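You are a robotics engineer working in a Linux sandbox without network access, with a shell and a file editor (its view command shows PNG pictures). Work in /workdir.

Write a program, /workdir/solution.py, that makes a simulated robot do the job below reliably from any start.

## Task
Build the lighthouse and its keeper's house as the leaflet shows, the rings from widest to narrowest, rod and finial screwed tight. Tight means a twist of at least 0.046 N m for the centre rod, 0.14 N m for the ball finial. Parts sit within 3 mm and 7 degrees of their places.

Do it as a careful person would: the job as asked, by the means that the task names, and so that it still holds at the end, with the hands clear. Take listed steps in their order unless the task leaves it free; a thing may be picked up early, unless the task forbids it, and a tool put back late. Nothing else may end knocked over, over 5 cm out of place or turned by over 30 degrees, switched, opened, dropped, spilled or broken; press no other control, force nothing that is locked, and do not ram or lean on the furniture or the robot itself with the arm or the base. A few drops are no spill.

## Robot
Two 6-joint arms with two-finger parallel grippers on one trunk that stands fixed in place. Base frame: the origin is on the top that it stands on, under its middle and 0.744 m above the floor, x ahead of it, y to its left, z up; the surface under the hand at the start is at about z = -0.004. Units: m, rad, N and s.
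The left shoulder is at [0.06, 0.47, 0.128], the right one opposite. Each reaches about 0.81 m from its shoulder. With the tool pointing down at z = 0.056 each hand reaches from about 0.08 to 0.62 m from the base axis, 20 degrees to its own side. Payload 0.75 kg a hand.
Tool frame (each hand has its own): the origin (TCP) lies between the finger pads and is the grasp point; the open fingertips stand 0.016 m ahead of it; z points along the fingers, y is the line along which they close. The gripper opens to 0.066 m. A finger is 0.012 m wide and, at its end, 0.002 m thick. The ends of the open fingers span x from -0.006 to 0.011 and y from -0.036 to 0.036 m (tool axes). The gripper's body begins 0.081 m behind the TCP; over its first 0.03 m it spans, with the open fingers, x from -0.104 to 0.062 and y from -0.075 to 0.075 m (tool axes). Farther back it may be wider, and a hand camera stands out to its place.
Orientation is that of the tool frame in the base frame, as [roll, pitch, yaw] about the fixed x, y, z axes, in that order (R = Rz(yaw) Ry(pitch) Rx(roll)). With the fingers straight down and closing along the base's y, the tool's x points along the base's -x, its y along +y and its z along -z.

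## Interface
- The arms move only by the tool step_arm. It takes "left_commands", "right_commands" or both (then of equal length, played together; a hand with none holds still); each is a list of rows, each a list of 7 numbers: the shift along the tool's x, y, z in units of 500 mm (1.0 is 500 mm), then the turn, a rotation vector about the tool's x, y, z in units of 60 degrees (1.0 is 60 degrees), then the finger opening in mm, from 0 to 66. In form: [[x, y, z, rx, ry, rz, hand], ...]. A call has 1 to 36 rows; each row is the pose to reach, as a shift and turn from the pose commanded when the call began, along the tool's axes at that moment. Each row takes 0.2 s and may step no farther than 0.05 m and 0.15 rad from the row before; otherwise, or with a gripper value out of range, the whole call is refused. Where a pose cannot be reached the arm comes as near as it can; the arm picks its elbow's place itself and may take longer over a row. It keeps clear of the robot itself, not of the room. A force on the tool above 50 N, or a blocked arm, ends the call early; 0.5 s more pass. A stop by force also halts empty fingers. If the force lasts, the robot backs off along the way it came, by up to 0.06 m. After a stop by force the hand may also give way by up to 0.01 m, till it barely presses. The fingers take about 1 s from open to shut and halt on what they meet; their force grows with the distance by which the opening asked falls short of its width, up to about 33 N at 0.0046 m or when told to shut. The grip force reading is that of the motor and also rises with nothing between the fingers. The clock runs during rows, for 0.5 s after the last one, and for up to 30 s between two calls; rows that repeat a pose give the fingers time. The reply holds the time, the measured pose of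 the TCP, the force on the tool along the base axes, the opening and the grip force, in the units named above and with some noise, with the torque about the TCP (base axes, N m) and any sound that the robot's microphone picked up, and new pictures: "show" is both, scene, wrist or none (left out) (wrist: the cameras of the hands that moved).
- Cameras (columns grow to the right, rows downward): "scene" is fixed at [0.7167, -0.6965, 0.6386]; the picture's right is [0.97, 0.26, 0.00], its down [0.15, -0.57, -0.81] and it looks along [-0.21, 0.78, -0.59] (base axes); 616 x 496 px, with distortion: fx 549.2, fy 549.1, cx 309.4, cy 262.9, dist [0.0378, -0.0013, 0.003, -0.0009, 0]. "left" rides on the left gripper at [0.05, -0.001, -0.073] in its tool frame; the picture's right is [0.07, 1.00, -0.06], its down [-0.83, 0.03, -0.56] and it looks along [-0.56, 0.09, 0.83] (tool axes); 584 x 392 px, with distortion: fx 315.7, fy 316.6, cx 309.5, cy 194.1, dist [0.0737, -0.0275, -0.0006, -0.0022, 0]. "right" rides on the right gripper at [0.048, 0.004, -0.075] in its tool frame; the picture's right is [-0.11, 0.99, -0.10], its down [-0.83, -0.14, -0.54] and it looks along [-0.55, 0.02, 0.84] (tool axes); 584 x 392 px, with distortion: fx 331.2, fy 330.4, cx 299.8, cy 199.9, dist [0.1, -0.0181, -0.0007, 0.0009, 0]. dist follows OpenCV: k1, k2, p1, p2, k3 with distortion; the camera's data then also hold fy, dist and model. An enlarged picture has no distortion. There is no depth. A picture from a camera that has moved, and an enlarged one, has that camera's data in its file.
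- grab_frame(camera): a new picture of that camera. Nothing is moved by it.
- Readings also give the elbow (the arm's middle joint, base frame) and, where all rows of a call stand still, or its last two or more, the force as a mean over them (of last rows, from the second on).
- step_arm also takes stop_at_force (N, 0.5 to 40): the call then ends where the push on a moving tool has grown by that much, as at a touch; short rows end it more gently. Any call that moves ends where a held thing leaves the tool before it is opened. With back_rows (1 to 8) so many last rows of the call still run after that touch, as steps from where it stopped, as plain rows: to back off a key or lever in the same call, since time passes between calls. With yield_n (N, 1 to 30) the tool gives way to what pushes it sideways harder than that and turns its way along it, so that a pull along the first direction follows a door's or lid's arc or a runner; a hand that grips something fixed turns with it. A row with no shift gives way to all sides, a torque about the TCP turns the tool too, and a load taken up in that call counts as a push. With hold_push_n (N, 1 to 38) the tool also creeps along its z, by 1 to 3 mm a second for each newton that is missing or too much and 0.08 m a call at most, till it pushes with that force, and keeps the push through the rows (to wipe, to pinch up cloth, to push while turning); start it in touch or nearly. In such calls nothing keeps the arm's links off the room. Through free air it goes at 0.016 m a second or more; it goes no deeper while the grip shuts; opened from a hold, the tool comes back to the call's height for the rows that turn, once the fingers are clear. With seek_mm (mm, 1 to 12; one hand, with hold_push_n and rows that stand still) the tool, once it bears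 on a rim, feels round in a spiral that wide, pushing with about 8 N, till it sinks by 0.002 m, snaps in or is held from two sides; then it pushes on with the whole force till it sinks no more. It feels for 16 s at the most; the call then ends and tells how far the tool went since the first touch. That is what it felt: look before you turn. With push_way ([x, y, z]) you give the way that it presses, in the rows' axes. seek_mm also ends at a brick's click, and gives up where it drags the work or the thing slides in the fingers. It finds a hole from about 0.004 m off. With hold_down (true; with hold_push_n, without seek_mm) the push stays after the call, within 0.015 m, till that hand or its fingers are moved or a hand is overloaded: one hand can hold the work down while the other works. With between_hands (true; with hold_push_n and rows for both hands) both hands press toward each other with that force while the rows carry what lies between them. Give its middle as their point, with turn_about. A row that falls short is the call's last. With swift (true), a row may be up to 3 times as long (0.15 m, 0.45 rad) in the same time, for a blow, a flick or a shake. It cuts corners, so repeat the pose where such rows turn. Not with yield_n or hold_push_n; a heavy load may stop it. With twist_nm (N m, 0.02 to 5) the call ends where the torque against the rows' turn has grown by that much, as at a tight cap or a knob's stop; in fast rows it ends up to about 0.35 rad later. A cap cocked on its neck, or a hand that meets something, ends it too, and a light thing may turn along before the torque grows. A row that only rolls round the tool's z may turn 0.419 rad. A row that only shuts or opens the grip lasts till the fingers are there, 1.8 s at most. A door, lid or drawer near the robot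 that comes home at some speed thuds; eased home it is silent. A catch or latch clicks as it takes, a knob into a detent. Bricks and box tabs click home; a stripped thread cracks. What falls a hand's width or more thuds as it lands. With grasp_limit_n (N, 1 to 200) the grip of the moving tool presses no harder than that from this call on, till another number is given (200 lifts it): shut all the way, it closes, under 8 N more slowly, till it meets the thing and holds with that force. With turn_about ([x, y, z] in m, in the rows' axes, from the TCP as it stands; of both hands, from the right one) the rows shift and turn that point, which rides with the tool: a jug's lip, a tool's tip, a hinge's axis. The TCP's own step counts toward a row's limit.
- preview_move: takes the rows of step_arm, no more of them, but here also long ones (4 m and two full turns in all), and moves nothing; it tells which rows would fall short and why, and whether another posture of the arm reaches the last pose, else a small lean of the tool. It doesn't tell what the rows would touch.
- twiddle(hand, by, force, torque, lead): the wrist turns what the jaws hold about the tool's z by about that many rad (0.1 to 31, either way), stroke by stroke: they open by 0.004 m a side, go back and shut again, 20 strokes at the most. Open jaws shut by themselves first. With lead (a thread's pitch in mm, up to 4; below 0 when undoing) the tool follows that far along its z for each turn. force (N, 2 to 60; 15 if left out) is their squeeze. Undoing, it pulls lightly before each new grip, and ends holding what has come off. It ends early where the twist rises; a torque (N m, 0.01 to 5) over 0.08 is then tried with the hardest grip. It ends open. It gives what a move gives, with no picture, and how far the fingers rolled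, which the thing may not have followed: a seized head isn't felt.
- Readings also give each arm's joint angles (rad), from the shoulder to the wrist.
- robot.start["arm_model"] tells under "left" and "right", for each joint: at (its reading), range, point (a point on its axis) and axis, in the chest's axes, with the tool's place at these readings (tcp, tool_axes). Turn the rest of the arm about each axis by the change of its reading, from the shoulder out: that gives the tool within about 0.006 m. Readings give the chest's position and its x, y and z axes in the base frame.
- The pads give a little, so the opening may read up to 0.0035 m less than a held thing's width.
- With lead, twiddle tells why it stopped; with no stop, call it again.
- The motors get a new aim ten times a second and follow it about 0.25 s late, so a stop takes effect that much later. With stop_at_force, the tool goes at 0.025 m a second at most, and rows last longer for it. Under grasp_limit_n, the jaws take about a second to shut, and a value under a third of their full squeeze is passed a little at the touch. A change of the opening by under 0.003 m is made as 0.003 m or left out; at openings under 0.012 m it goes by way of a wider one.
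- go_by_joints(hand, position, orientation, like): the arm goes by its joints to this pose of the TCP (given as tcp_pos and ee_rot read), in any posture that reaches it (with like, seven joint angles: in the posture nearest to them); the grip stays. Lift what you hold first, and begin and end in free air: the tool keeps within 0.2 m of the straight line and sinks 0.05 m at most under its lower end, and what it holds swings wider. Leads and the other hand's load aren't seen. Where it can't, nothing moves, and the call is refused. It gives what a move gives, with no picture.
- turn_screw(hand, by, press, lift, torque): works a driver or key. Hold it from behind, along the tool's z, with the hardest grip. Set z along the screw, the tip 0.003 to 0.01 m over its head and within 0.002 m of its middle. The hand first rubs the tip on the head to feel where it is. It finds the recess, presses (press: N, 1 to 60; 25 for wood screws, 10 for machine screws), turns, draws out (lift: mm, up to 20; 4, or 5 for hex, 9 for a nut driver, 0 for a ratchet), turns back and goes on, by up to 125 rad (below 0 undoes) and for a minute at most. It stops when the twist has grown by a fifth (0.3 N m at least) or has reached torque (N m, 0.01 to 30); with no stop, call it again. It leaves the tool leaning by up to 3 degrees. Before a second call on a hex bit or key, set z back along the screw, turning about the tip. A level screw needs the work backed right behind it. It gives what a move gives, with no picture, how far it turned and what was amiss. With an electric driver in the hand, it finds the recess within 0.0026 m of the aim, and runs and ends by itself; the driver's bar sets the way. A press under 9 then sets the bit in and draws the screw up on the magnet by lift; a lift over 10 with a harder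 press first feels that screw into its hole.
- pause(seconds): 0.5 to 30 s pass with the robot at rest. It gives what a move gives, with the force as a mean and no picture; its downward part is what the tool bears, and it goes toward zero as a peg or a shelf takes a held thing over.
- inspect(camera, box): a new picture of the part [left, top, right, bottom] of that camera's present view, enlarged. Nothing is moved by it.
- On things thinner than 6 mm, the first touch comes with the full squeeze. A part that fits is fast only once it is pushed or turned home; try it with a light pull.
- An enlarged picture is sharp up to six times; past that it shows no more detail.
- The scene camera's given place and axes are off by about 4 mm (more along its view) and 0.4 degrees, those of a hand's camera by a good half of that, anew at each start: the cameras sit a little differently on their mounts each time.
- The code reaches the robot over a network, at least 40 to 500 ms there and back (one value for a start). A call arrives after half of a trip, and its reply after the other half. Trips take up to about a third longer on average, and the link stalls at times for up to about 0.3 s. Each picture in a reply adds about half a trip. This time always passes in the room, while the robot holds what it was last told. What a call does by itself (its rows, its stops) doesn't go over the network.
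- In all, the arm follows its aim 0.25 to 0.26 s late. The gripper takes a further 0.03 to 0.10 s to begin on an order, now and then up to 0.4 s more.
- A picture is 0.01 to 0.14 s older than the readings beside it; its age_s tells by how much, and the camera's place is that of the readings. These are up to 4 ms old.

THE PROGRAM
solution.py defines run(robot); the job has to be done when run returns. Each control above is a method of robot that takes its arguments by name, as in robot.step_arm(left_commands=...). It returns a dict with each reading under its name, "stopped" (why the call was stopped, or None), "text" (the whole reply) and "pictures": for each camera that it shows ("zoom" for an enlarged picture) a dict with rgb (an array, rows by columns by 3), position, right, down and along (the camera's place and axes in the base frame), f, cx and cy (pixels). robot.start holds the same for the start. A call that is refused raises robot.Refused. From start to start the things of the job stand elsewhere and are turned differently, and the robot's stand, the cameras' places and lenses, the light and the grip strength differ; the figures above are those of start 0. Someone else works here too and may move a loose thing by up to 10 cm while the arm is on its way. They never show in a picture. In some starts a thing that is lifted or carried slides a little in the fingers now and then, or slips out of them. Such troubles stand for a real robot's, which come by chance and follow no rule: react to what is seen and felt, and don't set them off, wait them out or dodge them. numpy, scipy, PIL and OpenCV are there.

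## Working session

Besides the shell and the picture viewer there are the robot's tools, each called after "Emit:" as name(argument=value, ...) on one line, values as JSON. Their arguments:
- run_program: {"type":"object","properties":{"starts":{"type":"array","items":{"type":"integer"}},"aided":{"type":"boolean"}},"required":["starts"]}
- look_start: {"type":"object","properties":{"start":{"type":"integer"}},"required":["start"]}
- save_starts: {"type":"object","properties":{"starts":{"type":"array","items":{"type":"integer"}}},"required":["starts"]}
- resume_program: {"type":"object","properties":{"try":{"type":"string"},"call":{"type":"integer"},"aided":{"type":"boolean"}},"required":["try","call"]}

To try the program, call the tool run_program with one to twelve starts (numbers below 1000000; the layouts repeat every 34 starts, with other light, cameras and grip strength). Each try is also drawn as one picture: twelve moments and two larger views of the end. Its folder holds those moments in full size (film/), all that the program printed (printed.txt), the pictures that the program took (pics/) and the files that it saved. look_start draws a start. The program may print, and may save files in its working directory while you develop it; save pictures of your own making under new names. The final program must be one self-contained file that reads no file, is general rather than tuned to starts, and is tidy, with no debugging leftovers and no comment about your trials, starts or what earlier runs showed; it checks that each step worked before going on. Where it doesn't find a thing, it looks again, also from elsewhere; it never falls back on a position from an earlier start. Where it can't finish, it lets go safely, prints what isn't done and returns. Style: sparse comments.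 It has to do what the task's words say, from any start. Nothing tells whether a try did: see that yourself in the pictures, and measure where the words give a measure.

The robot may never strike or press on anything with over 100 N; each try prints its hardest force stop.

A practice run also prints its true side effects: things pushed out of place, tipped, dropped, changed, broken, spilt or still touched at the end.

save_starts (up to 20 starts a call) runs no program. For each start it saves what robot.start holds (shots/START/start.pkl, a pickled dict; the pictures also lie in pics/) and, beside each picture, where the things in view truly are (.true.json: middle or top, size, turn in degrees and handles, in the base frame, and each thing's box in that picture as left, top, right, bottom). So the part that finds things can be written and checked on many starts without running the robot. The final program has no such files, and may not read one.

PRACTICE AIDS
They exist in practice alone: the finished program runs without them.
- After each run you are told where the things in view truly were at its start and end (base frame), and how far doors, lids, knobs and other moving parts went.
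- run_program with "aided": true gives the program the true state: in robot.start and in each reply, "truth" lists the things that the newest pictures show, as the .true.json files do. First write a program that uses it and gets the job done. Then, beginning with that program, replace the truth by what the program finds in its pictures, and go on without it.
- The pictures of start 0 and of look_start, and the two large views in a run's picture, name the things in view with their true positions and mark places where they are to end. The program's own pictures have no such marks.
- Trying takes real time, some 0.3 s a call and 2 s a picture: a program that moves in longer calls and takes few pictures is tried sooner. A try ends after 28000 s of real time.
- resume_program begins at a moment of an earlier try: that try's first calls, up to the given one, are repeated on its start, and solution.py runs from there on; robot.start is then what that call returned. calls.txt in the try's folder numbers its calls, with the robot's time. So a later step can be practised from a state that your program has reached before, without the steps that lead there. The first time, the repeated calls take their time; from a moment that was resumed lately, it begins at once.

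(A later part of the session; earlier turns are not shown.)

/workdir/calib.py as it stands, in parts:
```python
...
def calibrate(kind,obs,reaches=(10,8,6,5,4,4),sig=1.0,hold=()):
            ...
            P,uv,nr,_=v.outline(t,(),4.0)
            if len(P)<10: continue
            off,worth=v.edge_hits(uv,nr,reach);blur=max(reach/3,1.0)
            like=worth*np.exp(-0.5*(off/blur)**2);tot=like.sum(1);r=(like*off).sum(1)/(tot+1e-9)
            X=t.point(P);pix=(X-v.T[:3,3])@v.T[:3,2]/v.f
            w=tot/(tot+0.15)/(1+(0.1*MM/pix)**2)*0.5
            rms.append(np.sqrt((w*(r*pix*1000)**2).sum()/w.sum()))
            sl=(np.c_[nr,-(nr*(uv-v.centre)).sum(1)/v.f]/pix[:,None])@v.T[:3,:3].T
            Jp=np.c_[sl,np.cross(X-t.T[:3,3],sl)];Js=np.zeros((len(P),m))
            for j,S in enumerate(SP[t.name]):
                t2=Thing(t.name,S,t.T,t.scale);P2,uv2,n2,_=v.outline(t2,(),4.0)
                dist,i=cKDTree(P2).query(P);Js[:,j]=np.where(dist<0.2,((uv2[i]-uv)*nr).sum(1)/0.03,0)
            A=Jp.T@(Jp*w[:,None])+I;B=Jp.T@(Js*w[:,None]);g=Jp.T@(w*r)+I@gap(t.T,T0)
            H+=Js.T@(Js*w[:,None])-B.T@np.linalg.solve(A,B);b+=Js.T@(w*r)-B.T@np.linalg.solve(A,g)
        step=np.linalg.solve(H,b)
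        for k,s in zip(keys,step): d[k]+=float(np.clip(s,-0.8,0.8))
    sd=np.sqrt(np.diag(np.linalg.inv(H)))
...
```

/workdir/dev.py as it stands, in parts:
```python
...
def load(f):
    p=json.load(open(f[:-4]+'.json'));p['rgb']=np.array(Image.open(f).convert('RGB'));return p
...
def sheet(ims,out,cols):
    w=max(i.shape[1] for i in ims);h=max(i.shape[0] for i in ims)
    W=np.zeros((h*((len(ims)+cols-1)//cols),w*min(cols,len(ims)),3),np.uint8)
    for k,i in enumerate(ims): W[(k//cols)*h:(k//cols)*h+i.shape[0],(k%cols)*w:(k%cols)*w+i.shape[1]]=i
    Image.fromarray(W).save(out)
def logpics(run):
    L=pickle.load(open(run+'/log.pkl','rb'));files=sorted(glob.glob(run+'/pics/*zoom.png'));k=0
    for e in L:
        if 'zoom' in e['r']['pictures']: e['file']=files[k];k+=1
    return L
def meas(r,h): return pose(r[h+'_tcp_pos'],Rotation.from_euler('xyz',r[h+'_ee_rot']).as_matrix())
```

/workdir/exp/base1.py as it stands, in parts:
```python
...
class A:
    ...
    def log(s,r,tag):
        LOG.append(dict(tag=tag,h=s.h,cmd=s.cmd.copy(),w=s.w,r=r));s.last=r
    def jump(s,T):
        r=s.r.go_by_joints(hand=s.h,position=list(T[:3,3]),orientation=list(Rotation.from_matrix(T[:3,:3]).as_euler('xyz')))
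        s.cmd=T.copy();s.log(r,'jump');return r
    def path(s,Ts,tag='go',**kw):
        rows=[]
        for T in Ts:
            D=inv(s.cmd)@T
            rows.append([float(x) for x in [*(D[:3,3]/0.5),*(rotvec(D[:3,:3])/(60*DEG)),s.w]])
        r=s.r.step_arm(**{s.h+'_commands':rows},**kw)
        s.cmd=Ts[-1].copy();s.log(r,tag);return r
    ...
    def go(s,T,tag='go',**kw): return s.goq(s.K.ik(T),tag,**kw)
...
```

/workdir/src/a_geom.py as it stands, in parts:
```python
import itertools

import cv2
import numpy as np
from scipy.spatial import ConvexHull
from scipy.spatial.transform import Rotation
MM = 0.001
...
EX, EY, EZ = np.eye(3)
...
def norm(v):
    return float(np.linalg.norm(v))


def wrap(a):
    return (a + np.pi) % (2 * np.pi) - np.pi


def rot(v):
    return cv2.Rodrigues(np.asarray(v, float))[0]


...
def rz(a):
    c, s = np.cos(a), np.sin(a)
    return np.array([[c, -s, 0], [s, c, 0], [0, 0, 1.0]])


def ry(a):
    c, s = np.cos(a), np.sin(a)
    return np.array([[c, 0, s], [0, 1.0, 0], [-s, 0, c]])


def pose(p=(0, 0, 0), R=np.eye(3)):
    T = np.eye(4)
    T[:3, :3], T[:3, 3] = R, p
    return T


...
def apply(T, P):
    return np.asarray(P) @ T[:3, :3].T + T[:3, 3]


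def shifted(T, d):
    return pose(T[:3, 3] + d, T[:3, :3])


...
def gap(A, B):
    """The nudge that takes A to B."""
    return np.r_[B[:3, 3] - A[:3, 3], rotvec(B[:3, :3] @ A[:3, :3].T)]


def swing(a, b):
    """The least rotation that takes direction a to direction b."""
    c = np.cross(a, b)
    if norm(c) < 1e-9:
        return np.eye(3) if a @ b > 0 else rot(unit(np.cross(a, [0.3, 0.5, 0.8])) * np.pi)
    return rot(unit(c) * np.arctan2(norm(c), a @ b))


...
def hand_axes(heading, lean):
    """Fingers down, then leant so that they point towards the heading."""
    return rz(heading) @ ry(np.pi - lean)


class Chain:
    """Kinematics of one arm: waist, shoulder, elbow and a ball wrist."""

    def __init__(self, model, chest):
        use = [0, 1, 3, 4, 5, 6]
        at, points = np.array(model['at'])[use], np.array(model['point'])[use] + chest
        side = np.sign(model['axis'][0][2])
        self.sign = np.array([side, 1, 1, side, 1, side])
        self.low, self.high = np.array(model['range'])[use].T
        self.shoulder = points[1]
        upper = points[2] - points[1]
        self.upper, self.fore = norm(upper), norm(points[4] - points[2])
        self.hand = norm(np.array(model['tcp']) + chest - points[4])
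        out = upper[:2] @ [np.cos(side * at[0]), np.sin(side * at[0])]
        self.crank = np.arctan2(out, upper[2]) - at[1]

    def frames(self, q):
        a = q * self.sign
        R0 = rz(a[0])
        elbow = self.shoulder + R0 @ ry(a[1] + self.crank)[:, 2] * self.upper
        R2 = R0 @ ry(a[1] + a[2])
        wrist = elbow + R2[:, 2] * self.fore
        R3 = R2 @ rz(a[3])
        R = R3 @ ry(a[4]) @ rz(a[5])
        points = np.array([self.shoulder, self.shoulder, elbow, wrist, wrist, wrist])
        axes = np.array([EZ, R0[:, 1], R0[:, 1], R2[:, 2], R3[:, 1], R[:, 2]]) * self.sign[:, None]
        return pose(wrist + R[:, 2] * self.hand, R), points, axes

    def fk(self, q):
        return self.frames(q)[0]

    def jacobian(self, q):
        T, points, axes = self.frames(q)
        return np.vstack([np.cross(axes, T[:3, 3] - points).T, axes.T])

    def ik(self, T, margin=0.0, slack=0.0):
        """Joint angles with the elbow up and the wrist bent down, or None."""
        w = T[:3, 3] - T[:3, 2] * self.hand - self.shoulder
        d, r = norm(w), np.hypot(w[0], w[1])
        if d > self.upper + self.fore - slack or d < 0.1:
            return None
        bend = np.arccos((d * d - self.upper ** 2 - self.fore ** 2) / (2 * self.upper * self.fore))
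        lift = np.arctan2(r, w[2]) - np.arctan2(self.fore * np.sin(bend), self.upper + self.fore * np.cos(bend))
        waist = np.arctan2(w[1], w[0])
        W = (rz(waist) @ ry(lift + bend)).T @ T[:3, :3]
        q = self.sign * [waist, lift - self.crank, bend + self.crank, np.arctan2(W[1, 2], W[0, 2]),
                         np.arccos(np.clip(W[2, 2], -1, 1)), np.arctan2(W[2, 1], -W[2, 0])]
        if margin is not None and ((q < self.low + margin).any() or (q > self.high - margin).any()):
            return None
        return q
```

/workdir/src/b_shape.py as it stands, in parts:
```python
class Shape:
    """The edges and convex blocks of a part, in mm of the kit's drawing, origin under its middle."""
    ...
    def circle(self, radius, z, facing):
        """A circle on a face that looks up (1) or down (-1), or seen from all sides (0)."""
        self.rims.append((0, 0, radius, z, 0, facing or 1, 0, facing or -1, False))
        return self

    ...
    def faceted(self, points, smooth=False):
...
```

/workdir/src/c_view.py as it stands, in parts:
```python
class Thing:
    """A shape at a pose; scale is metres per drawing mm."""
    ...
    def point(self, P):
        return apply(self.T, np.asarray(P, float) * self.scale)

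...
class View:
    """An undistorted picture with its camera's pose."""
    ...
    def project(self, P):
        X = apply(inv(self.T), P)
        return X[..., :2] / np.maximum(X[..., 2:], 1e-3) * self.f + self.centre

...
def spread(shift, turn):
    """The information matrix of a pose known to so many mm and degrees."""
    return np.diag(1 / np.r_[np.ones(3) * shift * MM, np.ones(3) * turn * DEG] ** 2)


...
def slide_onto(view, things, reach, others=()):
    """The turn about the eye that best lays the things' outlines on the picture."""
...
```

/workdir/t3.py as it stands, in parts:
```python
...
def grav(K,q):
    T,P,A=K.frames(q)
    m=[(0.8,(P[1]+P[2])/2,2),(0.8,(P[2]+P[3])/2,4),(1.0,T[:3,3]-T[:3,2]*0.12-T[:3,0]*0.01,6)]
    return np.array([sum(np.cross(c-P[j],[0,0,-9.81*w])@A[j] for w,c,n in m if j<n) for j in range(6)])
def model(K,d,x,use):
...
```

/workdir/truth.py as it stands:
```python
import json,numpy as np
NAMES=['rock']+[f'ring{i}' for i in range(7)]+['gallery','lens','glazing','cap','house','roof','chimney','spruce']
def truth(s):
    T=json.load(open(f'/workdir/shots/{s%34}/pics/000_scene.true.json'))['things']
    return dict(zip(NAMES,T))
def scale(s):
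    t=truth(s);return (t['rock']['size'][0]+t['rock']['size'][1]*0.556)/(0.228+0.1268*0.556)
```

```bash
cd /workdir; cat > t5.py <<'E'
from models import *
from scipy.optimize import least_squares
st=pickle.load(open('shots/4/start.pkl','rb'))
exec(open('t3.py').read().split('def grav')[1].split('def model')[0].join(['def grav','']))
for s in (38,41):
  L=pickle.load(open(f'runs/008_start{s}/log.pkl','rb'))
  for h in ('left','right'):
    K=Chain(st['arm_model'][h],np.array(st['chest position']))
    E=[e for e in L if e['h']==h and e['tag']=='at']
    Q=np.array([np.array(e['r'][h+'_joint angles'])[[0,1,3,4,5,6]] for e in E])
    G=np.array([grav(K,q) for q in Q]);Dr=np.array([e['dir'] for e in E])
    tau=np.array([K.jacobian(q).T@np.r_[e['r'][h+'_mean force'],e['r'][h+'_ft_torque']] for q,e in zip(Q,E)])
    def dq(x): return np.array([K.ik(pose(x[:3],rot(x[3:6]))@e['cmd'],None) for e in E])-Q
    def res(x,show=False):
        d=dq(x)*1000;R=[]
        for j in range(6):
            A=np.c_[np.ones(len(E)),G[:,j],Dr[:,j],Dr[:,j]*G[:,j]] if j==1 else np.c_[G[:,j],Dr[:,j]]
            c=np.linalg.lstsq(A,d[:,j],rcond=None)[0];R.append(A@c-d[:,j])
            if show:
                B=np.c_[d[:,j],G[:,j],np.ones(len(E))];b=np.linalg.lstsq(B,tau[:,j],rcond=None)[0]
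                B2=np.c_[Dr[:,j],G[:,j],np.ones(len(E))];b2=np.linalg.lstsq(B2,tau[:,j],rcond=None)[0]
                print('  j',j,c,'res %.2f'%np.std(R[-1]),' tau: kp %.1f'%(b[0]*1000),b[1:],'res %.2f'%np.std(B@b-tau[:,j]),'fric',b2,'res %.2f'%np.std(B2@b2-tau[:,j]))
        return np.concatenate(R)
    r=least_squares(res,np.zeros(6),x_scale=1e-3);print(s,h,r.x*1000);res(r.x,True)
E
python3 t5.py
```

```text
38 left [ 0.48  0.19 -2.12  5.12  4.26 -1.92]
  j 0 [0.   2.89] res 1.92  tau: kp 51.2 [ 0.   -0.02] res 0.73 fric [ 0.17  0.   -0.02] res 0.73
  j 1 [ 5.54 -2.37 19.58 -0.06] res 5.87  tau: kp -61.7 [-0.16  1.19] res 2.49 fric [-1.05 -0.01  0.78] res 2.58
  j 2 [-3.05  6.99] res 6.22  tau: kp -344.9 [ 1.22 -9.44] res 2.87 fric [-4.11  0.84 -3.28] res 1.26
  j 3 [-6.11  4.33] res 2.95  tau: kp -16.9 [ 0.15 -0.01] res 0.47 fric [-0.13  0.27 -0.  ] res 0.46
  j 4 [0.61 4.46] res 4.17  tau: kp 10.9 [ 1.19 -0.32] res 2.84 fric [ 0.65  1.15 -0.31] res 2.76
  j 5 [151.46   3.12] res 2.99  tau: kp -4.6 [ 5.23 -0.01] res 0.06 fric [-0.04  2.76 -0.01] res 0.06
38 right [-0.07 -0.42  0.18 -3.4   1.36 -0.12]
  j 0 [0.   2.14] res 2.17  tau: kp -94.7 [ 0.   -0.04] res 0.53 fric [-0.41  0.   -0.04] res 0.44
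  j 1 [-9.45 -1.7   5.24  1.8 ] res 3.63  tau: kp -49.5 [-0.16  0.67] res 1.71 fric [-1.01 -0.08  1.2 ] res 1.68
  j 2 [-1.84  6.56] res 6.89  tau: kp -238.2 [-1.55  4.71] res 2.53 fric [-3.07  0.67 -2.79] res 1.46
  j 3 [-1.71  2.82] res 2.49  tau: kp -7.5 [ 0.16 -0.01] res 0.26 fric [-0.06  0.16 -0.01] res 0.26
  j 4 [4.27 2.34] res 4.74  tau: kp -66.8 [ 0.57 -0.21] res 2.28 fric [-0.62  0.89 -0.38] res 2.22
  j 5 [1058.67    2.69] res 3.93  tau: kp -2.2 [-10.38   0.01] res 0.06 fric [-0.04 -3.58  0.  ] res 0.05
41 left [-0.73 -0.3  -0.07  3.19  4.15  1.2 ]
  j 0 [0. 3.] res 2.84  tau: kp -140.1 [0. 0.] res 1.03 fric [-0.52  0.    0.  ] res 1.06
  j 1 [-1.97 -2.07  7.66  1.4 ] res 4.15  tau: kp -44.1 [ 0.03 -0.3 ] res 2.06 fric [-0.88  0.11 -0.19] res 2.04
  j 2 [-1.96  7.8 ] res 7.76  tau: kp -216.9 [-0.02 -1.46] res 3.19 fric [-3.44 -0.03  0.38] res 2.00
  j 3 [-7.32  2.61] res 3.37  tau: kp -29.2 [0.08 0.03] res 0.48 fric [-0.14  0.26  0.01] res 0.47
  j 4 [0.69 4.82] res 5.70  tau: kp -35.4 [ 0.39 -0.14] res 2.72 fric [-0.11  0.43 -0.18] res 2.73
  j 5 [391.3   3.3] res 4.06  tau: kp -1.4 [0.97 0.  ] res 0.04 fric [-0.01  0.78 -0.  ] res 0.04
41 right [-1.24 -0.37 -0.99 -3.    3.82 -1.55]
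  j 0 [0.  2.5] res 1.85  tau: kp -66.3 [ 0.   -0.03] res 1.12 fric [-0.24  0.   -0.03] res 1.11
  j 1 [-8.02 -1.82 13.83  0.89] res 4.96  tau: kp -33.6 [-0.03  0.11] res 2.36 fric [-0.64  0.04  0.33] res 2.39
  j 2 [-0.32  5.72] res 9.90  tau: kp -199.6 [ 0.41 -1.87] res 3.69 fric [-4.06  0.39 -1.53] res 1.51
  j 3 [-11.49   2.89] res 2.11  tau: kp -66.2 [-0.37  0.06] res 0.46 fric [-0.19  0.25 -0.01] res 0.48
  j 4 [-12.27   2.91] res 6.39  tau: kp 74.8 [ 1.29 -0.22] res 3.12 fric [ 0.96  0.97 -0.39] res 3.02
  j 5 [-285.22    1.34] res 2.90  tau: kp 4.9 [-0.83 -0.01] res 0.04 fric [ 0.01 -4.7   0.  ] res 0.04
```

```bash
cd /workdir
cat > exp/e5.py <<'E'
def run(robot):
    a=A(robot,'left');b=A(robot,'right')
    for x in (a,b): x.jump(pose([0.30,0.5*(1 if x.h=='left' else -1),0.30],hand_axes(0,0.3)))
    def rock():
        t=[t for t in robot.grab_frame(camera='scene')['truth'] if t['name']=='rock base'][0];return t
    t=rock();print(t);c=np.array(t['centre'])
    R=hand_axes(-1.0,0.3)
    a.w=0
    p=c+[0.0,0.150,0.0]
    a.go(pose(p+[0,0,0.12],R));a.go(pose(p+[0,0,0.04],R),hold=2)
    r=a.path([pose(p+[0,0,0.04-0.004*k],R) for k in range(1,15)],stop_at_force=6)
    print(r['text'])
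    m=meas(r,'left');a.cmd=m.copy()
    for k in range(3):
        r=a.path([a.cmd]*2);print(r['left_tcp_pos'],r['left_ee_rot'],r['left_mean force'])
    r=a.path([shifted(a.cmd,[0,0,0.024])]);print(r['left_tcp_pos'],r['left_ee_rot'],r['left_contact_force'])
    for k in range(14):
        r=a.path([shifted(a.cmd,[0,-0.005,0])]*3)
        t=rock();print(k,np.round(a.cmd[:3,3],4),r['left_tcp_pos'],r['left_mean force'],t['centre'],[v for k,v in t.items() if 'turn' in k or 'yaw' in k])
    a.go(shifted(a.cmd,[0,0.05,0.1]))
E
cat src/a_geom.py exp/base1.py exp/e5.py > solution.py; python3 -c "
from truth import *
for s in (2,4,7): print(s,{k:v['centre'] for k,v in truth(s).items()})"
```

```text
2 {'rock': [0.398, -0.092, 0.019], 'ring0': [0.342, -0.358, 0.016], 'ring1': [0.356, -0.265, 0.016], 'ring2': [0.503, -0.485, 0.016], 'ring3': [0.613, 0.021, 0.016], 'ring4': [0.586, -0.125, 0.016], 'ring5': [0.405, -0.297, 0.016], 'ring6': [0.562, -0.292, 0.016], 'gallery': [0.359, 0.05, 0.013], 'lens': [0.545, 0.247, 0.014], 'glazing': [0.387, 0.166, 0.019], 'cap': [0.257, -0.523, 0.007], 'house': [0.301, 0.135, 0.018], 'roof': [0.258, -0.383, 0.016], 'chimney': [0.506, -0.044, 0.014], 'spruce': [0.39, -0.537, 0.027]}
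4 {'rock': [0.429, -0.05, 0.012], 'ring0': [0.441, 0.122, 0.009], 'ring1': [0.415, -0.379, 0.009], 'ring2': [0.504, -0.23, 0.009], 'ring3': [0.654, 0.013, 0.009], 'ring4': [0.459, -0.426, 0.009], 'ring5': [0.618, -0.263, 0.009], 'ring6': [0.488, 0.239, 0.009], 'gallery': [0.407, -0.259, 0.006], 'lens': [0.489, 0.168, 0.007], 'glazing': [0.394, 0.19, 0.012], 'cap': [0.515, -0.309, 0.006], 'house': [0.359, 0.255, 0.014], 'roof': [0.311, -0.412, 0.009], 'chimney': [0.553, 0.003, 0.007], 'spruce': [0.629, -0.312, 0.027]}
7 {'rock': [0.414, 0.036, 0.016], 'ring0': [0.526, -0.08, 0.013], 'ring1': [0.576, 0.249, 0.013], 'ring2': [0.339, -0.312, 0.007], 'ring3': [0.643, -0.226, 0.013], 'ring4': [0.614, -0.069, 0.013], 'ring5': [0.641, -0.134, 0.013], 'ring6': [0.268, 0.49, 0.007], 'gallery': [0.404, -0.181, 0.01], 'lens': [0.489, 0.379, 0.012], 'glazing': [0.3, 0.311, 0.016], 'cap': [0.317, 0.216, 0.01], 'house': [0.305, 0.421, 0.021], 'roof': [0.453, -0.257, 0.016], 'chimney': [0.394, 0.358, 0.012], 'spruce': [0.499, -0.191, 0.031]}
```

Emit:
run_program(starts=[7], aided=true)

```text
start 7: the program crashed; ended at 11 s after 6 calls; force stops 0; side effects: lh board is still touched; picture: runs/009_start7/film.png
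truly, at the start (base frame, m): rock base middle [0.414, 0.036, 0.016], turned 92.0 degrees; tower ring middle [0.526, -0.08, 0.013], turned -15.0 degrees; tower ring middle [0.576, 0.249, 0.013], turned -147.0 degrees; tower ring middle [0.339, -0.312, 0.007], turned -147.0 degrees; tower ring middle [0.643, -0.226, 0.013], turned 38.0 degrees; tower ring middle [0.614, -0.069, 0.013], turned -105.0 degrees; tower ring middle [0.641, -0.134, 0.013], turned -68.0 degrees; tower ring middle [0.268, 0.49, 0.007], turned 180.0 degrees; gallery middle [0.404, -0.181, 0.01], turned 22.0 degrees; beacon lens middle [0.489, 0.379, 0.012], turned 56.0 degrees; lamp glazing middle [0.3, 0.311, 0.016], turned 54.0 degrees; tower roof middle [0.317, 0.216, 0.01], turned 35.0 degrees; keeper house middle [0.305, 0.421, 0.021], turned 86.0 degrees; house roof middle [0.453, -0.257, 0.016], turned 55.0 degrees; chimney middle [0.394, 0.358, 0.012], turned 144.0 degrees; toy spruce middle [0.499, -0.191, 0.031], turned 66.0 degrees
truly, at the end (base frame, m): rock base middle [0.414, 0.036, 0.016], turned 92.0 degrees; tower ring middle [0.526, -0.08, 0.013], turned -15.0 degrees; tower ring middle [0.576, 0.249, 0.013], turned -147.0 degrees; tower ring middle [0.339, -0.312, 0.007], turned -147.0 degrees; tower ring middle [0.643, -0.226, 0.013], turned 38.0 degrees; tower ring middle [0.614, -0.069, 0.013], turned -105.0 degrees; tower ring middle [0.641, -0.134, 0.013], turned -68.0 degrees; tower ring middle [0.268, 0.49, 0.007], turned 180.0 degrees; gallery middle [0.404, -0.181, 0.01], turned 22.0 degrees; beacon lens middle [0.489, 0.379, 0.012], turned 56.0 degrees; lamp glazing middle [0.3, 0.311, 0.016], turned 54.0 degrees; tower roof middle [0.317, 0.216, 0.01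], turned 35.0 degrees; keeper house middle [0.305, 0.421, 0.021], turned 86.0 degrees; house roof middle [0.453, -0.257, 0.016], turned 55.0 degrees; chimney middle [0.394, 0.358, 0.012], turned 144.0 degrees; toy spruce middle [0.499, -0.191, 0.031], turned 66.0 degrees
{'name': 'rock base', 'centre': [0.414, 0.036, 0.016], 'size': [0.235, 0.13, 0.03], 'yaw': 92.0, 'tilt': 0, 'foot_top_z': [0.001, 0.031]}
clock: 11.3
left_tcp_pos: [0.414, 0.1877, 0.0228]
left_ee_rot: [-3.14, 0.293, 2.147]
left_contact_force: [-2.6, 3.0, -2.1]
left_ft_torque: [-0.26, -0.32, 0.05]
left_width: 0.0
left_finger_force: 25.9
left_joint angles: [0.627, 0.34, 0.0, 1.861, 0.169, 0.674, -0.487]
left_elbow: [0.1871, 0.3781, 0.391]
right_tcp_pos: [0.3022, -0.5007, 0.2961]
right_ee_rot: [3.14, 0.278, 3.142]
right_contact_force: [1.1, 1.0, 0.9]
right_ft_torque: [-0.08, 0.07, -0.02]
right_width: 0.066
right_finger_force: 0.1
right_joint angles: [-0.164, -0.532, 0.0, 1.862, 0.047, 1.539, -0.159]
right_elbow: [-0.0402, -0.4541, 0.4171]
left joints allow a turn about the tool's z of: [2.443, -3.491]
chest position: [0.0001, -0.0002, 0.1279]
chest axes: [[1.0, 0.0, 0.0], [0.0, 1.0, 0.0], [0.0, 0.0, 1.0]]
stopped in row 11 (left hand): the force on the tool changed by as much as was asked; the commanded pose now lies on the row's line, as far along as the tool got
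Traceback (most recent call last):
  File "solution.py", line 186, in run
    m=meas(r,'left');a.cmd=m.copy()
      ^^^^
NameError: name 'meas' is not defined
```

```bash
cd /workdir; cat >> exp/base1.py <<'E'
def meas(r,h): return pose(r[h+'_tcp_pos'],Rotation.from_euler('xyz',r[h+'_ee_rot']).as_matrix())
E
sed -i "s/    print(r\['text'\])/    print(r['stopped'])/; s/m=meas(r,'left');a.cmd=m.copy()/m=meas(r,'left');a.cmd[2,3]=m[2,3]/; s/\[0,0,0.024\]/[0,0,0.012]/" exp/e5.py; cat src/a_geom.py exp/base1.py exp/e5.py > solution.py
```

```text
(no output)
```

Emit:
run_program(starts=[7], aided=true)

```text
start 7: the program ran to its end; ended at 35 s after 39 calls; force stops 0; side effects: none; picture: runs/010_start7/film.png
truly, at the start (base frame, m): rock base middle [0.414, 0.036, 0.016], turned 92.0 degrees; tower ring middle [0.526, -0.08, 0.013], turned -15.0 degrees; tower ring middle [0.576, 0.249, 0.013], turned -147.0 degrees; tower ring middle [0.339, -0.312, 0.007], turned -147.0 degrees; tower ring middle [0.643, -0.226, 0.013], turned 38.0 degrees; tower ring middle [0.614, -0.069, 0.013], turned -105.0 degrees; tower ring middle [0.641, -0.134, 0.013], turned -68.0 degrees; tower ring middle [0.268, 0.49, 0.007], turned 180.0 degrees; gallery middle [0.404, -0.181, 0.01], turned 22.0 degrees; beacon lens middle [0.489, 0.379, 0.012], turned 56.0 degrees; lamp glazing middle [0.3, 0.311, 0.016], turned 54.0 degrees; tower roof middle [0.317, 0.216, 0.01], turned 35.0 degrees; keeper house middle [0.305, 0.421, 0.021], turned 86.0 degrees; house roof middle [0.453, -0.257, 0.016], turned 55.0 degrees; chimney middle [0.394, 0.358, 0.012], turned 144.0 degrees; toy spruce middle [0.499, -0.191, 0.031], turned 66.0 degrees
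truly, at the end (base frame, m): rock base middle [0.415, 0.011, 0.016], turned 91.0 degrees; tower ring middle [0.526, -0.08, 0.013], turned -15.0 degrees; tower ring middle [0.576, 0.249, 0.013], turned -147.0 degrees; tower ring middle [0.339, -0.312, 0.007], turned -147.0 degrees; tower ring middle [0.643, -0.226, 0.013], turned 38.0 degrees; tower ring middle [0.614, -0.069, 0.013], turned -105.0 degrees; tower ring middle [0.641, -0.134, 0.013], turned -68.0 degrees; tower ring middle [0.268, 0.49, 0.007], turned 180.0 degrees; gallery middle [0.404, -0.181, 0.01], turned 22.0 degrees; beacon lens middle [0.489, 0.379, 0.012], turned 56.0 degrees; lamp glazing middle [0.3, 0.311, 0.016], turned 54.0 degrees; tower roof middle [0.317, 0.216, 0.01], turned 35.0 degrees; keeper house middle [0.305, 0.421, 0.021], turned 86.0 degrees; house roof middle [0.453, -0.257, 0.016], turned 55.0 degrees; chimney middle [0.394, 0.358, 0.012], turned 144.0 degrees; toy spruce middle [0.499, -0.191, 0.031], turned 66.0 degrees
{'name': 'rock base', 'centre': [0.414, 0.036, 0.016], 'size': [0.235, 0.13, 0.03], 'yaw': 92.0, 'tilt': 0, 'foot_top_z': [0.001, 0.031]}
stopped in row 11 (left hand): the force on the tool changed by as much as was asked; the commanded pose now lies on the row's line, as far along as the tool got
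[0.4149, 0.1872, 0.0228] [3.14, 0.296, 2.142] [-6.67, 4.89, -1.52]
[0.4149, 0.1873, 0.0228] [3.14, 0.296, 2.142] [-6.86, 4.97, -1.46]
[0.4149, 0.1873, 0.0228] [3.14, 0.296, 2.142] [-7.09, 5.12, -1.87]
[0.4119, 0.1892, 0.0239] [-3.133, 0.273, 2.145] [-2.4, 2.9, -8.3]
0 [0.414  0.181  0.0348] [0.4133, 0.1846, 0.0275] [-4.81, 4.49, -5.87] [0.414, 0.036, 0.016] [92.0]
1 [0.414  0.176  0.0348] [0.4134, 0.1795, 0.0301] [-7.16, 6.28, -3.91] [0.414, 0.036, 0.016] [92.0]
2 [0.414  0.171  0.0348] [0.4144, 0.1747, 0.0342] [-9.58, 7.99, -1.89] [0.414, 0.036, 0.016] [92.0]
3 [0.414  0.166  0.0348] [0.4151, 0.1693, 0.0383] [-11.19, 9.68, -0.46] [0.414, 0.036, 0.016] [92.0]
4 [0.414  0.161  0.0348] [0.4148, 0.1643, 0.0381] [-11.67, 10.03, -0.32] [0.414, 0.036, 0.016] [92.0]
5 [0.414  0.156  0.0348] [0.4146, 0.1595, 0.0375] [-11.5, 9.9, -0.48] [0.414, 0.036, 0.016] [92.0]
6 [0.414  0.151  0.0348] [0.4156, 0.1553, 0.0377] [-11.97, 11.62, 0.48] [0.414, 0.035, 0.016] [92.0]
7 [0.414  0.146  0.0348] [0.4168, 0.1509, 0.0382] [-11.96, 12.32, 1.72] [0.414, 0.033, 0.016] [92.0]
8 [0.414  0.141  0.0348] [0.4175, 0.1464, 0.0385] [-11.57, 12.62, 1.68] [0.415, 0.03, 0.016] [92.0]
9 [0.414  0.136  0.0348] [0.4183, 0.1413, 0.0388] [-10.75, 13.13, 2.08] [0.415, 0.026, 0.016] [91.0]
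10 [0.414  0.131  0.0348] [0.4183, 0.1371, 0.0394] [-10.83, 13.57, 2.0] [0.415, 0.023, 0.016] [91.0]
11 [0.414  0.126  0.0348] [0.4179, 0.1315, 0.0395] [-11.14, 13.54, 1.68] [0.415, 0.019, 0.016] [91.0]
12 [0.414  0.121  0.0348] [0.4178, 0.1267, 0.0397] [-11.23, 13.61, 2.03] [0.415, 0.014, 0.016] [91.0]
13 [0.414  0.116  0.0348] [0.4178, 0.1224, 0.0399] [-11.16, 13.83, 2.44] [0.415, 0.011, 0.016] [91.0]
```

```bash
cd /workdir
cat > t6.py <<'E'
from models import *
ims=[]
B=[box((-22,20),(-75,75),(-81,-100)),box((-25,25),(-30,30),(-100,-200)),box((-104,-55),(-23,23),(-81,-135)),box((38,62),(-12,12),(-63,-85))]
for s in (38,41):
    L=logpics(f'runs/008_start{s}')
    for e in L:
        if e['tag']=='hand':
            p=load(e['file']);v=View(p);im=v.rgb.copy()
            im=(255*(im/255.)**0.55).astype(np.uint8)
            ims.append(im)
print(len(ims))
sheet([cv2.resize(ims[i],None,fx=0.8,fy=0.8,interpolation=cv2.INTER_AREA) for i in (0,3,5,7,8,11,12,14,15)],'v/a.png',3)
E
python3 t6.py
```

```text
16
```

View /workdir/v/a.png

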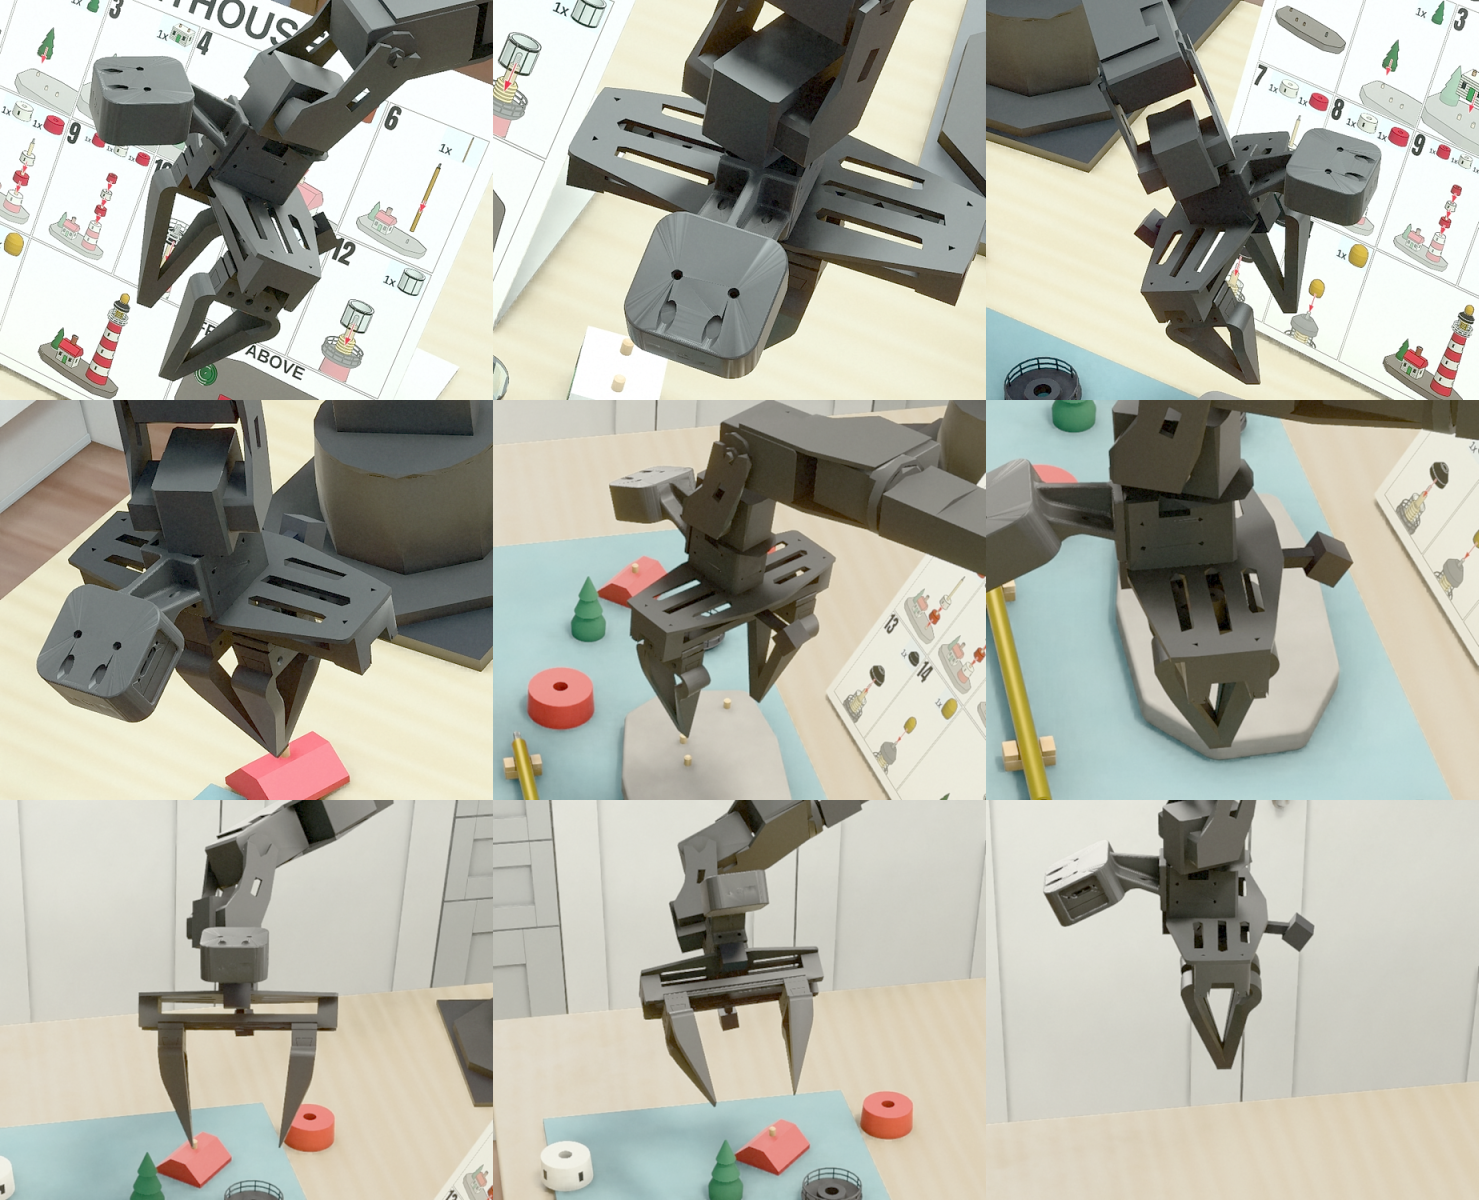

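```bash
cd /workdir; cat > t6.py <<'E'
from models import *
ims=[]
def hand(w):
    B=[]
    for sg in (1,-1):
        B.append(box((6.3,-3.5),(sg*w/2,sg*(w/2+2)),(16,))+box((19,-26),(sg*(w/2+6),sg*(w/2+27)),(-45,))+box((12,-19),(sg*(w/2+6),sg*(w/2+27)),(-68,)))
    B.append(box((-20,14),(-76,76),(-66,-90))+box((-34,28),(-20,20),(-90,-98)))
    B.append(box((-36,28),(-22,22),(-90,-150))+box((-20,20),(-27,27),(-215,)))
    B.append(box((-104,-62),(-23,23),(-100,))+box((-112,-70),(-23,23),(-128,))+box((-72,-64),(-23,23),(-96,-150)))
    B.append(box((-70,-30),(-8,8),(-122,-145)))
    B.append(box((40,62),(-9,9),(-68,-92)))
    return B
k=0
for s in (38,41):
    L=logpics(f'runs/008_start{s}')
    for e in L:
        if e['tag']=='hand':
            k+=1
            if k-1 not in (0,5,11,12,14,15): continue
            r=[x for x in L[:L.index(e)] if e['h']+'_tcp_pos' in x['r']][-1]['r'] if False else None
            i=[j for j,x in enumerate(L) if x is e][0]
            r=[x for x in L[:i] if x['tag'] in('at','grip') and x['h']==e['h']][-1]['r'];T=meas(r,e['h']);w=r[e['h']+'_width']*1000
            p=load(e['file']);v=View(p)
            S=Shape()
            for b in hand(w)[:3]: S.faceted(b,True)
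            t=Thing('h',S,T,MM)
            t.T=slide_onto(v,[t],70)@t.T
            print(fit([(v,t)],{t:spread(10,4)},reaches=(20,12,6))[0],gap(T,t.T))
            im=(255*(v.rgb/255.)**0.55).astype(np.uint8)
            for b in hand(w):
                uv=v.project(t.point(b));hull=cv2.convexHull(uv.astype(np.int32));cv2.polylines(im,[hull],True,(255,0,255),1)
            for x in range(-120,81,20):
                for z in range(-200,21,20):
                    u=v.project(t.point([x,0,z]));cv2.circle(im,(int(u[0]),int(u[1])),3 if x%100==0 and z%100==0 else 1,(0,255,0),-1)
            ims.append(im)
sheet(ims,'v/a.png',3)
E
python3 t6.py
```

```text
[(0.3971218466758728, 242)] [ 0.    0.01 -0.01  0.05 -0.05 -0.05]
[(0.4501922130584717, 209)] [ 0.    0.   -0.01  0.07 -0.06 -0.01]
[(0.41043442487716675, 204)] [0.01 0.01 0.   0.04 0.02 0.  ]
[(0.3944361209869385, 156)] [ 0.01  0.02  0.01  0.04 -0.03  0.02]
[(0.5847194790840149, 158)] [ 0.01  0.   -0.   -0.16  0.01 -0.01]
[(0.47030380368232727, 159)] [ 0.01  0.02  0.01  0.06  0.   -0.01]
```

View /workdir/v/a.png

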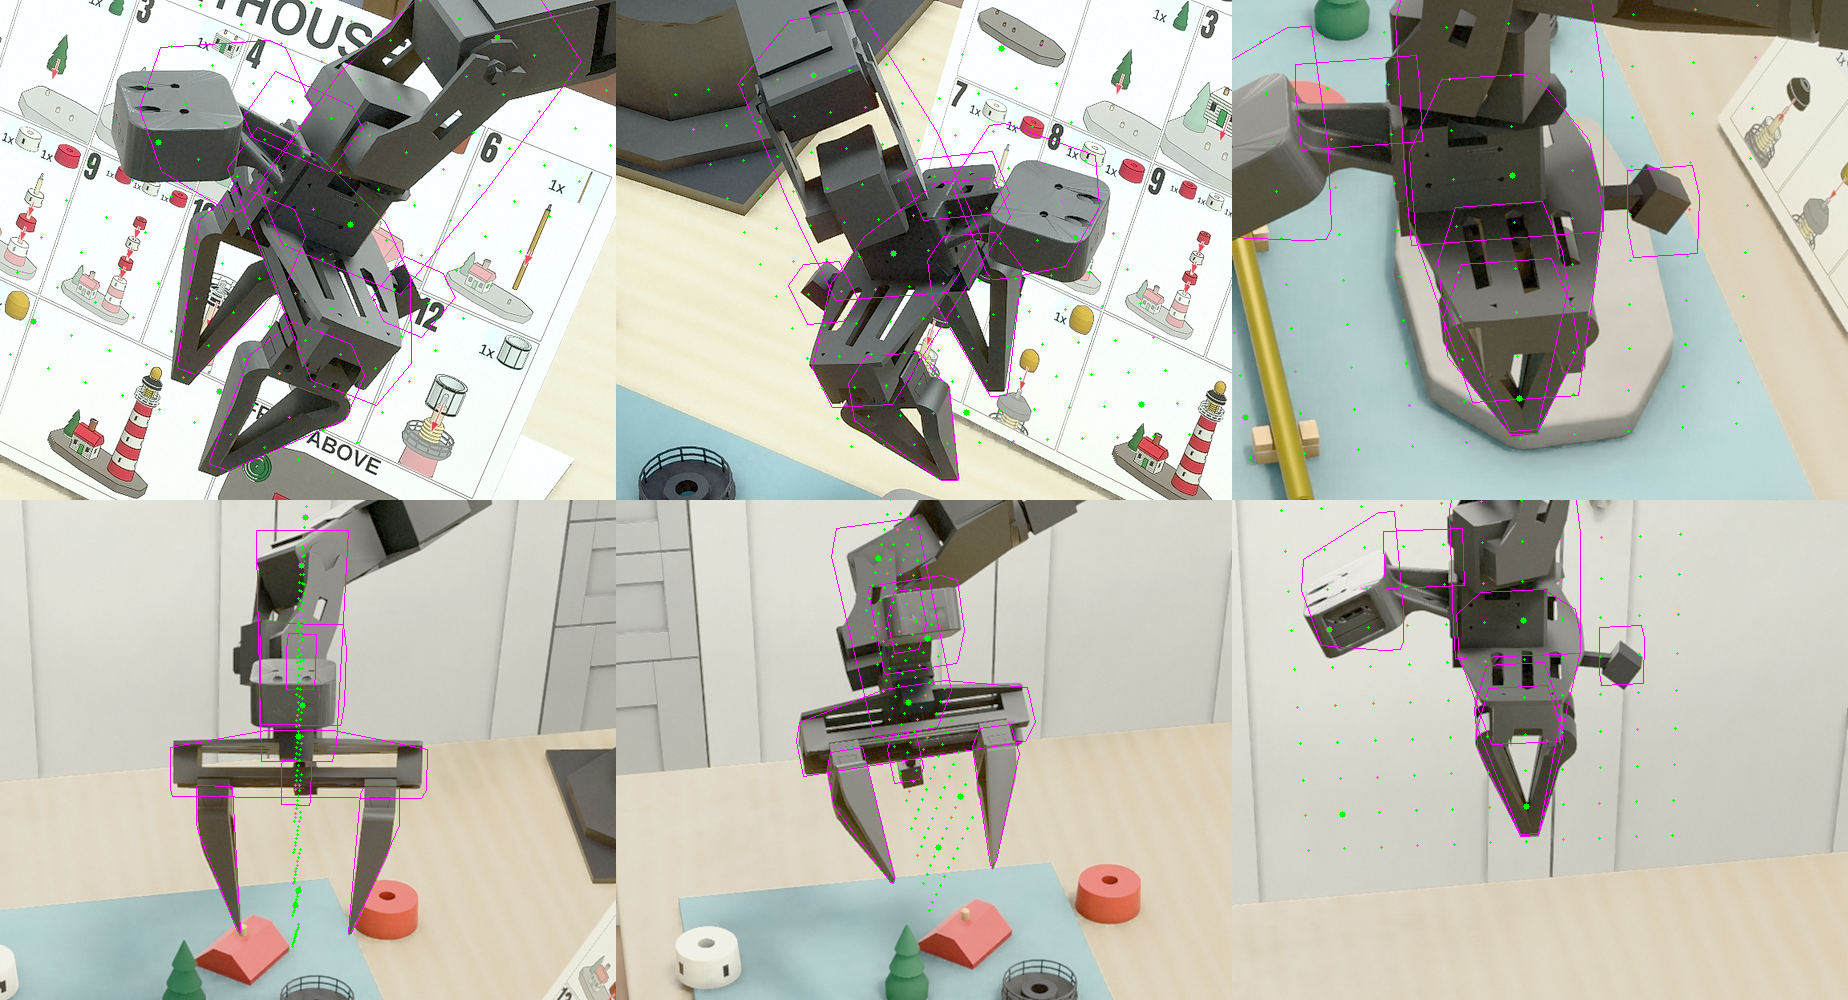

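```bash
cd /workdir; mkdir -p old && cp -r src old/src1 && cp models.py dev.py calib.py old/
python3 - <<'E'
s=open('src/a_geom.py').read()
head,chain=s.split('class Chain:')
head=head.replace('import itertools\n','import copy\nimport itertools\n').replace('from scipy.spatial import ConvexHull','from scipy.linalg import block_diag\nfrom scipy.spatial import ConvexHull')
head=head.replace('''def swing(a, b):''','''def cross(a, b):
    a, b = np.asarray(a), np.asarray(b)
    return a[..., [1, 2, 0]] * b[..., [2, 0, 1]] - a[..., [2, 0, 1]] * b[..., [1, 2, 0]]


def carried(r):
    """Maps the nudge of a pose to that of a point which rides on it, r away."""
    J = np.eye(6)
    J[:3, 3:] = cross(r, np.eye(3))
    return J


def swing(a, b):''').replace('np.cross','cross')
chain='''class Chain:
    """Kinematics of one arm: waist, shoulder, elbow and a ball wrist."""
    JOINTS = [0, 1, 3, 4, 5, 6]

    def __init__(self, model, chest):
        at, points = np.array(model['at'])[self.JOINTS], np.array(model['point'])[self.JOINTS] + chest
        side = np.sign(model['axis'][0][2])
        self.sign = np.array([side, 1, 1, side, 1, side])
        self.low, self.high = np.array(model['range'])[self.JOINTS].T
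        self.shoulder = points[1]
        upper = points[2] - points[1]
        self.lengths = np.array([norm(upper), norm(points[4] - points[2]),
                                 norm(np.array(model['tcp']) + chest - points[4])])
        out = upper[:2] @ [np.cos(side * at[0]), np.sin(side * at[0])]
        self.crank = np.arctan2(out, upper[2]) - at[1]

    def frames(self, q):
        """The tool's pose, and a point on each joint's axis and its direction."""
        a = q * self.sign
        R0 = rz(a[0])
        elbow = self.shoulder + R0 @ ry(a[1] + self.crank)[:, 2] * self.lengths[0]
        R2 = R0 @ ry(a[1] + a[2])
        wrist = elbow + R2[:, 2] * self.lengths[1]
        R3 = R2 @ rz(a[3])
        R = R3 @ ry(a[4]) @ rz(a[5])
        points = np.array([self.shoulder, self.shoulder, elbow, wrist, wrist, wrist])
        axes = np.array([EZ, R0[:, 1], R0[:, 1], R2[:, 2], R3[:, 1], R[:, 2]]) * self.sign[:, None]
        return pose(wrist + R[:, 2] * self.lengths[2], R), points, axes

    def fk(self, q):
        return self.frames(q)[0]

    def jacobian(self, q):
        T, points, axes = self.frames(q)
        return np.vstack([cross(axes, T[:3, 3] - points).T, axes.T])

    def gravity(self, q):
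        """Roughly the torque of the arm's own weight at each joint."""
        T, points, axes = self.frames(q)
        masses = ((0.8, (points[1] + points[2]) / 2, 2), (0.8, (points[2] + points[3]) / 2, 4),
                  (1.0, apply(T, [-0.01, 0, -0.12]), 6))
        return sum((cross(at - points, -9.81 * kg * EZ) * axes).sum(1) * (np.arange(6) < n) for kg, at, n in masses)

    def refine(self, q, T):
        for _ in range(2):
            J = self.jacobian(q)
            q = q + J.T @ np.linalg.solve(J @ J.T + 1e-4 * np.eye(6), gap(self.fk(q), T))
        return q

    def ik(self, T):
        """The postures with the elbow up: wrist bent down, and bent up."""
        upper, fore, hand = self.lengths
        w = T[:3, 3] - T[:3, 2] * hand - self.shoulder
        cosine = (w @ w - upper ** 2 - fore ** 2) / (2 * upper * fore)
        if abs(cosine) > 0.995:
            return []
        bend = np.arccos(cosine)
        lift = np.arctan2(np.hypot(w[0], w[1]), w[2]) - np.arctan2(fore * np.sin(bend), upper + fore * cosine)
        waist = np.arctan2(w[1], w[0])
        W = (rz(waist) @ ry(lift + bend)).T @ T[:3, :3]
        a = np.array([waist, lift - self.crank, bend + self.crank, np.arctan2(W[1, 2], W[0, 2]),
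                      np.arccos(np.clip(W[2, 2], -1, 1)), np.arctan2(W[2, 1], -W[2, 0])])
        return [self.sign * a, self.sign * np.r_[a[:3], wrap(a[3] + np.pi), -a[4], wrap(a[5] + np.pi)]]
'''
open('src/a_geom.py','w').write(head+chain)
E
python3 - <<'E'
import pickle,numpy as np
st=pickle.load(open('/workdir/shots/4/start.pkl','rb'))
print(st['arm_model']['left']['range']);print(st.keys());print({k:(v if k!='rgb' else v.shape) for k,v in st['pictures']['left'].items()})
E
```

```text
[[-3.05433, 3.05433], [-1.81514, 1.22173], [0.0, 0.0], [0.03491, 3.10669], [-3.05433, 3.05433], [-1.8326, 2.19911], [-3.05433, 3.05433]]
dict_keys(['stopped', 'text', 'clock', 'left_tcp_pos', 'left_ee_rot', 'left_contact_force', 'left_ft_torque', 'left_width', 'left_finger_force', 'left_joint angles', 'left_elbow', 'right_tcp_pos', 'right_ee_rot', 'right_contact_force', 'right_ft_torque', 'right_width', 'right_finger_force', 'right_joint angles', 'right_elbow', 'chest position', 'chest axes', 'pictures', 'arm_model'])
{'position': array([0.2795, 0.129 , 0.3327]), 'right': array([0.0082, 0.995 , 0.0998]), 'down': array([ 0.7956, -0.067 ,  0.6021]), 'along': array([ 0.6058,  0.0744, -0.7921]), 'f': 302.9, 'cx': 276.5, 'cy': 196.0, 'fy': 304.1, 'dist': array([ 0.0455, -0.0257, -0.0006, -0.0014,  0.    ]), 'model': 'radial', 'age_s': 0.019, 'rgb': (392, 584, 3)}
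```

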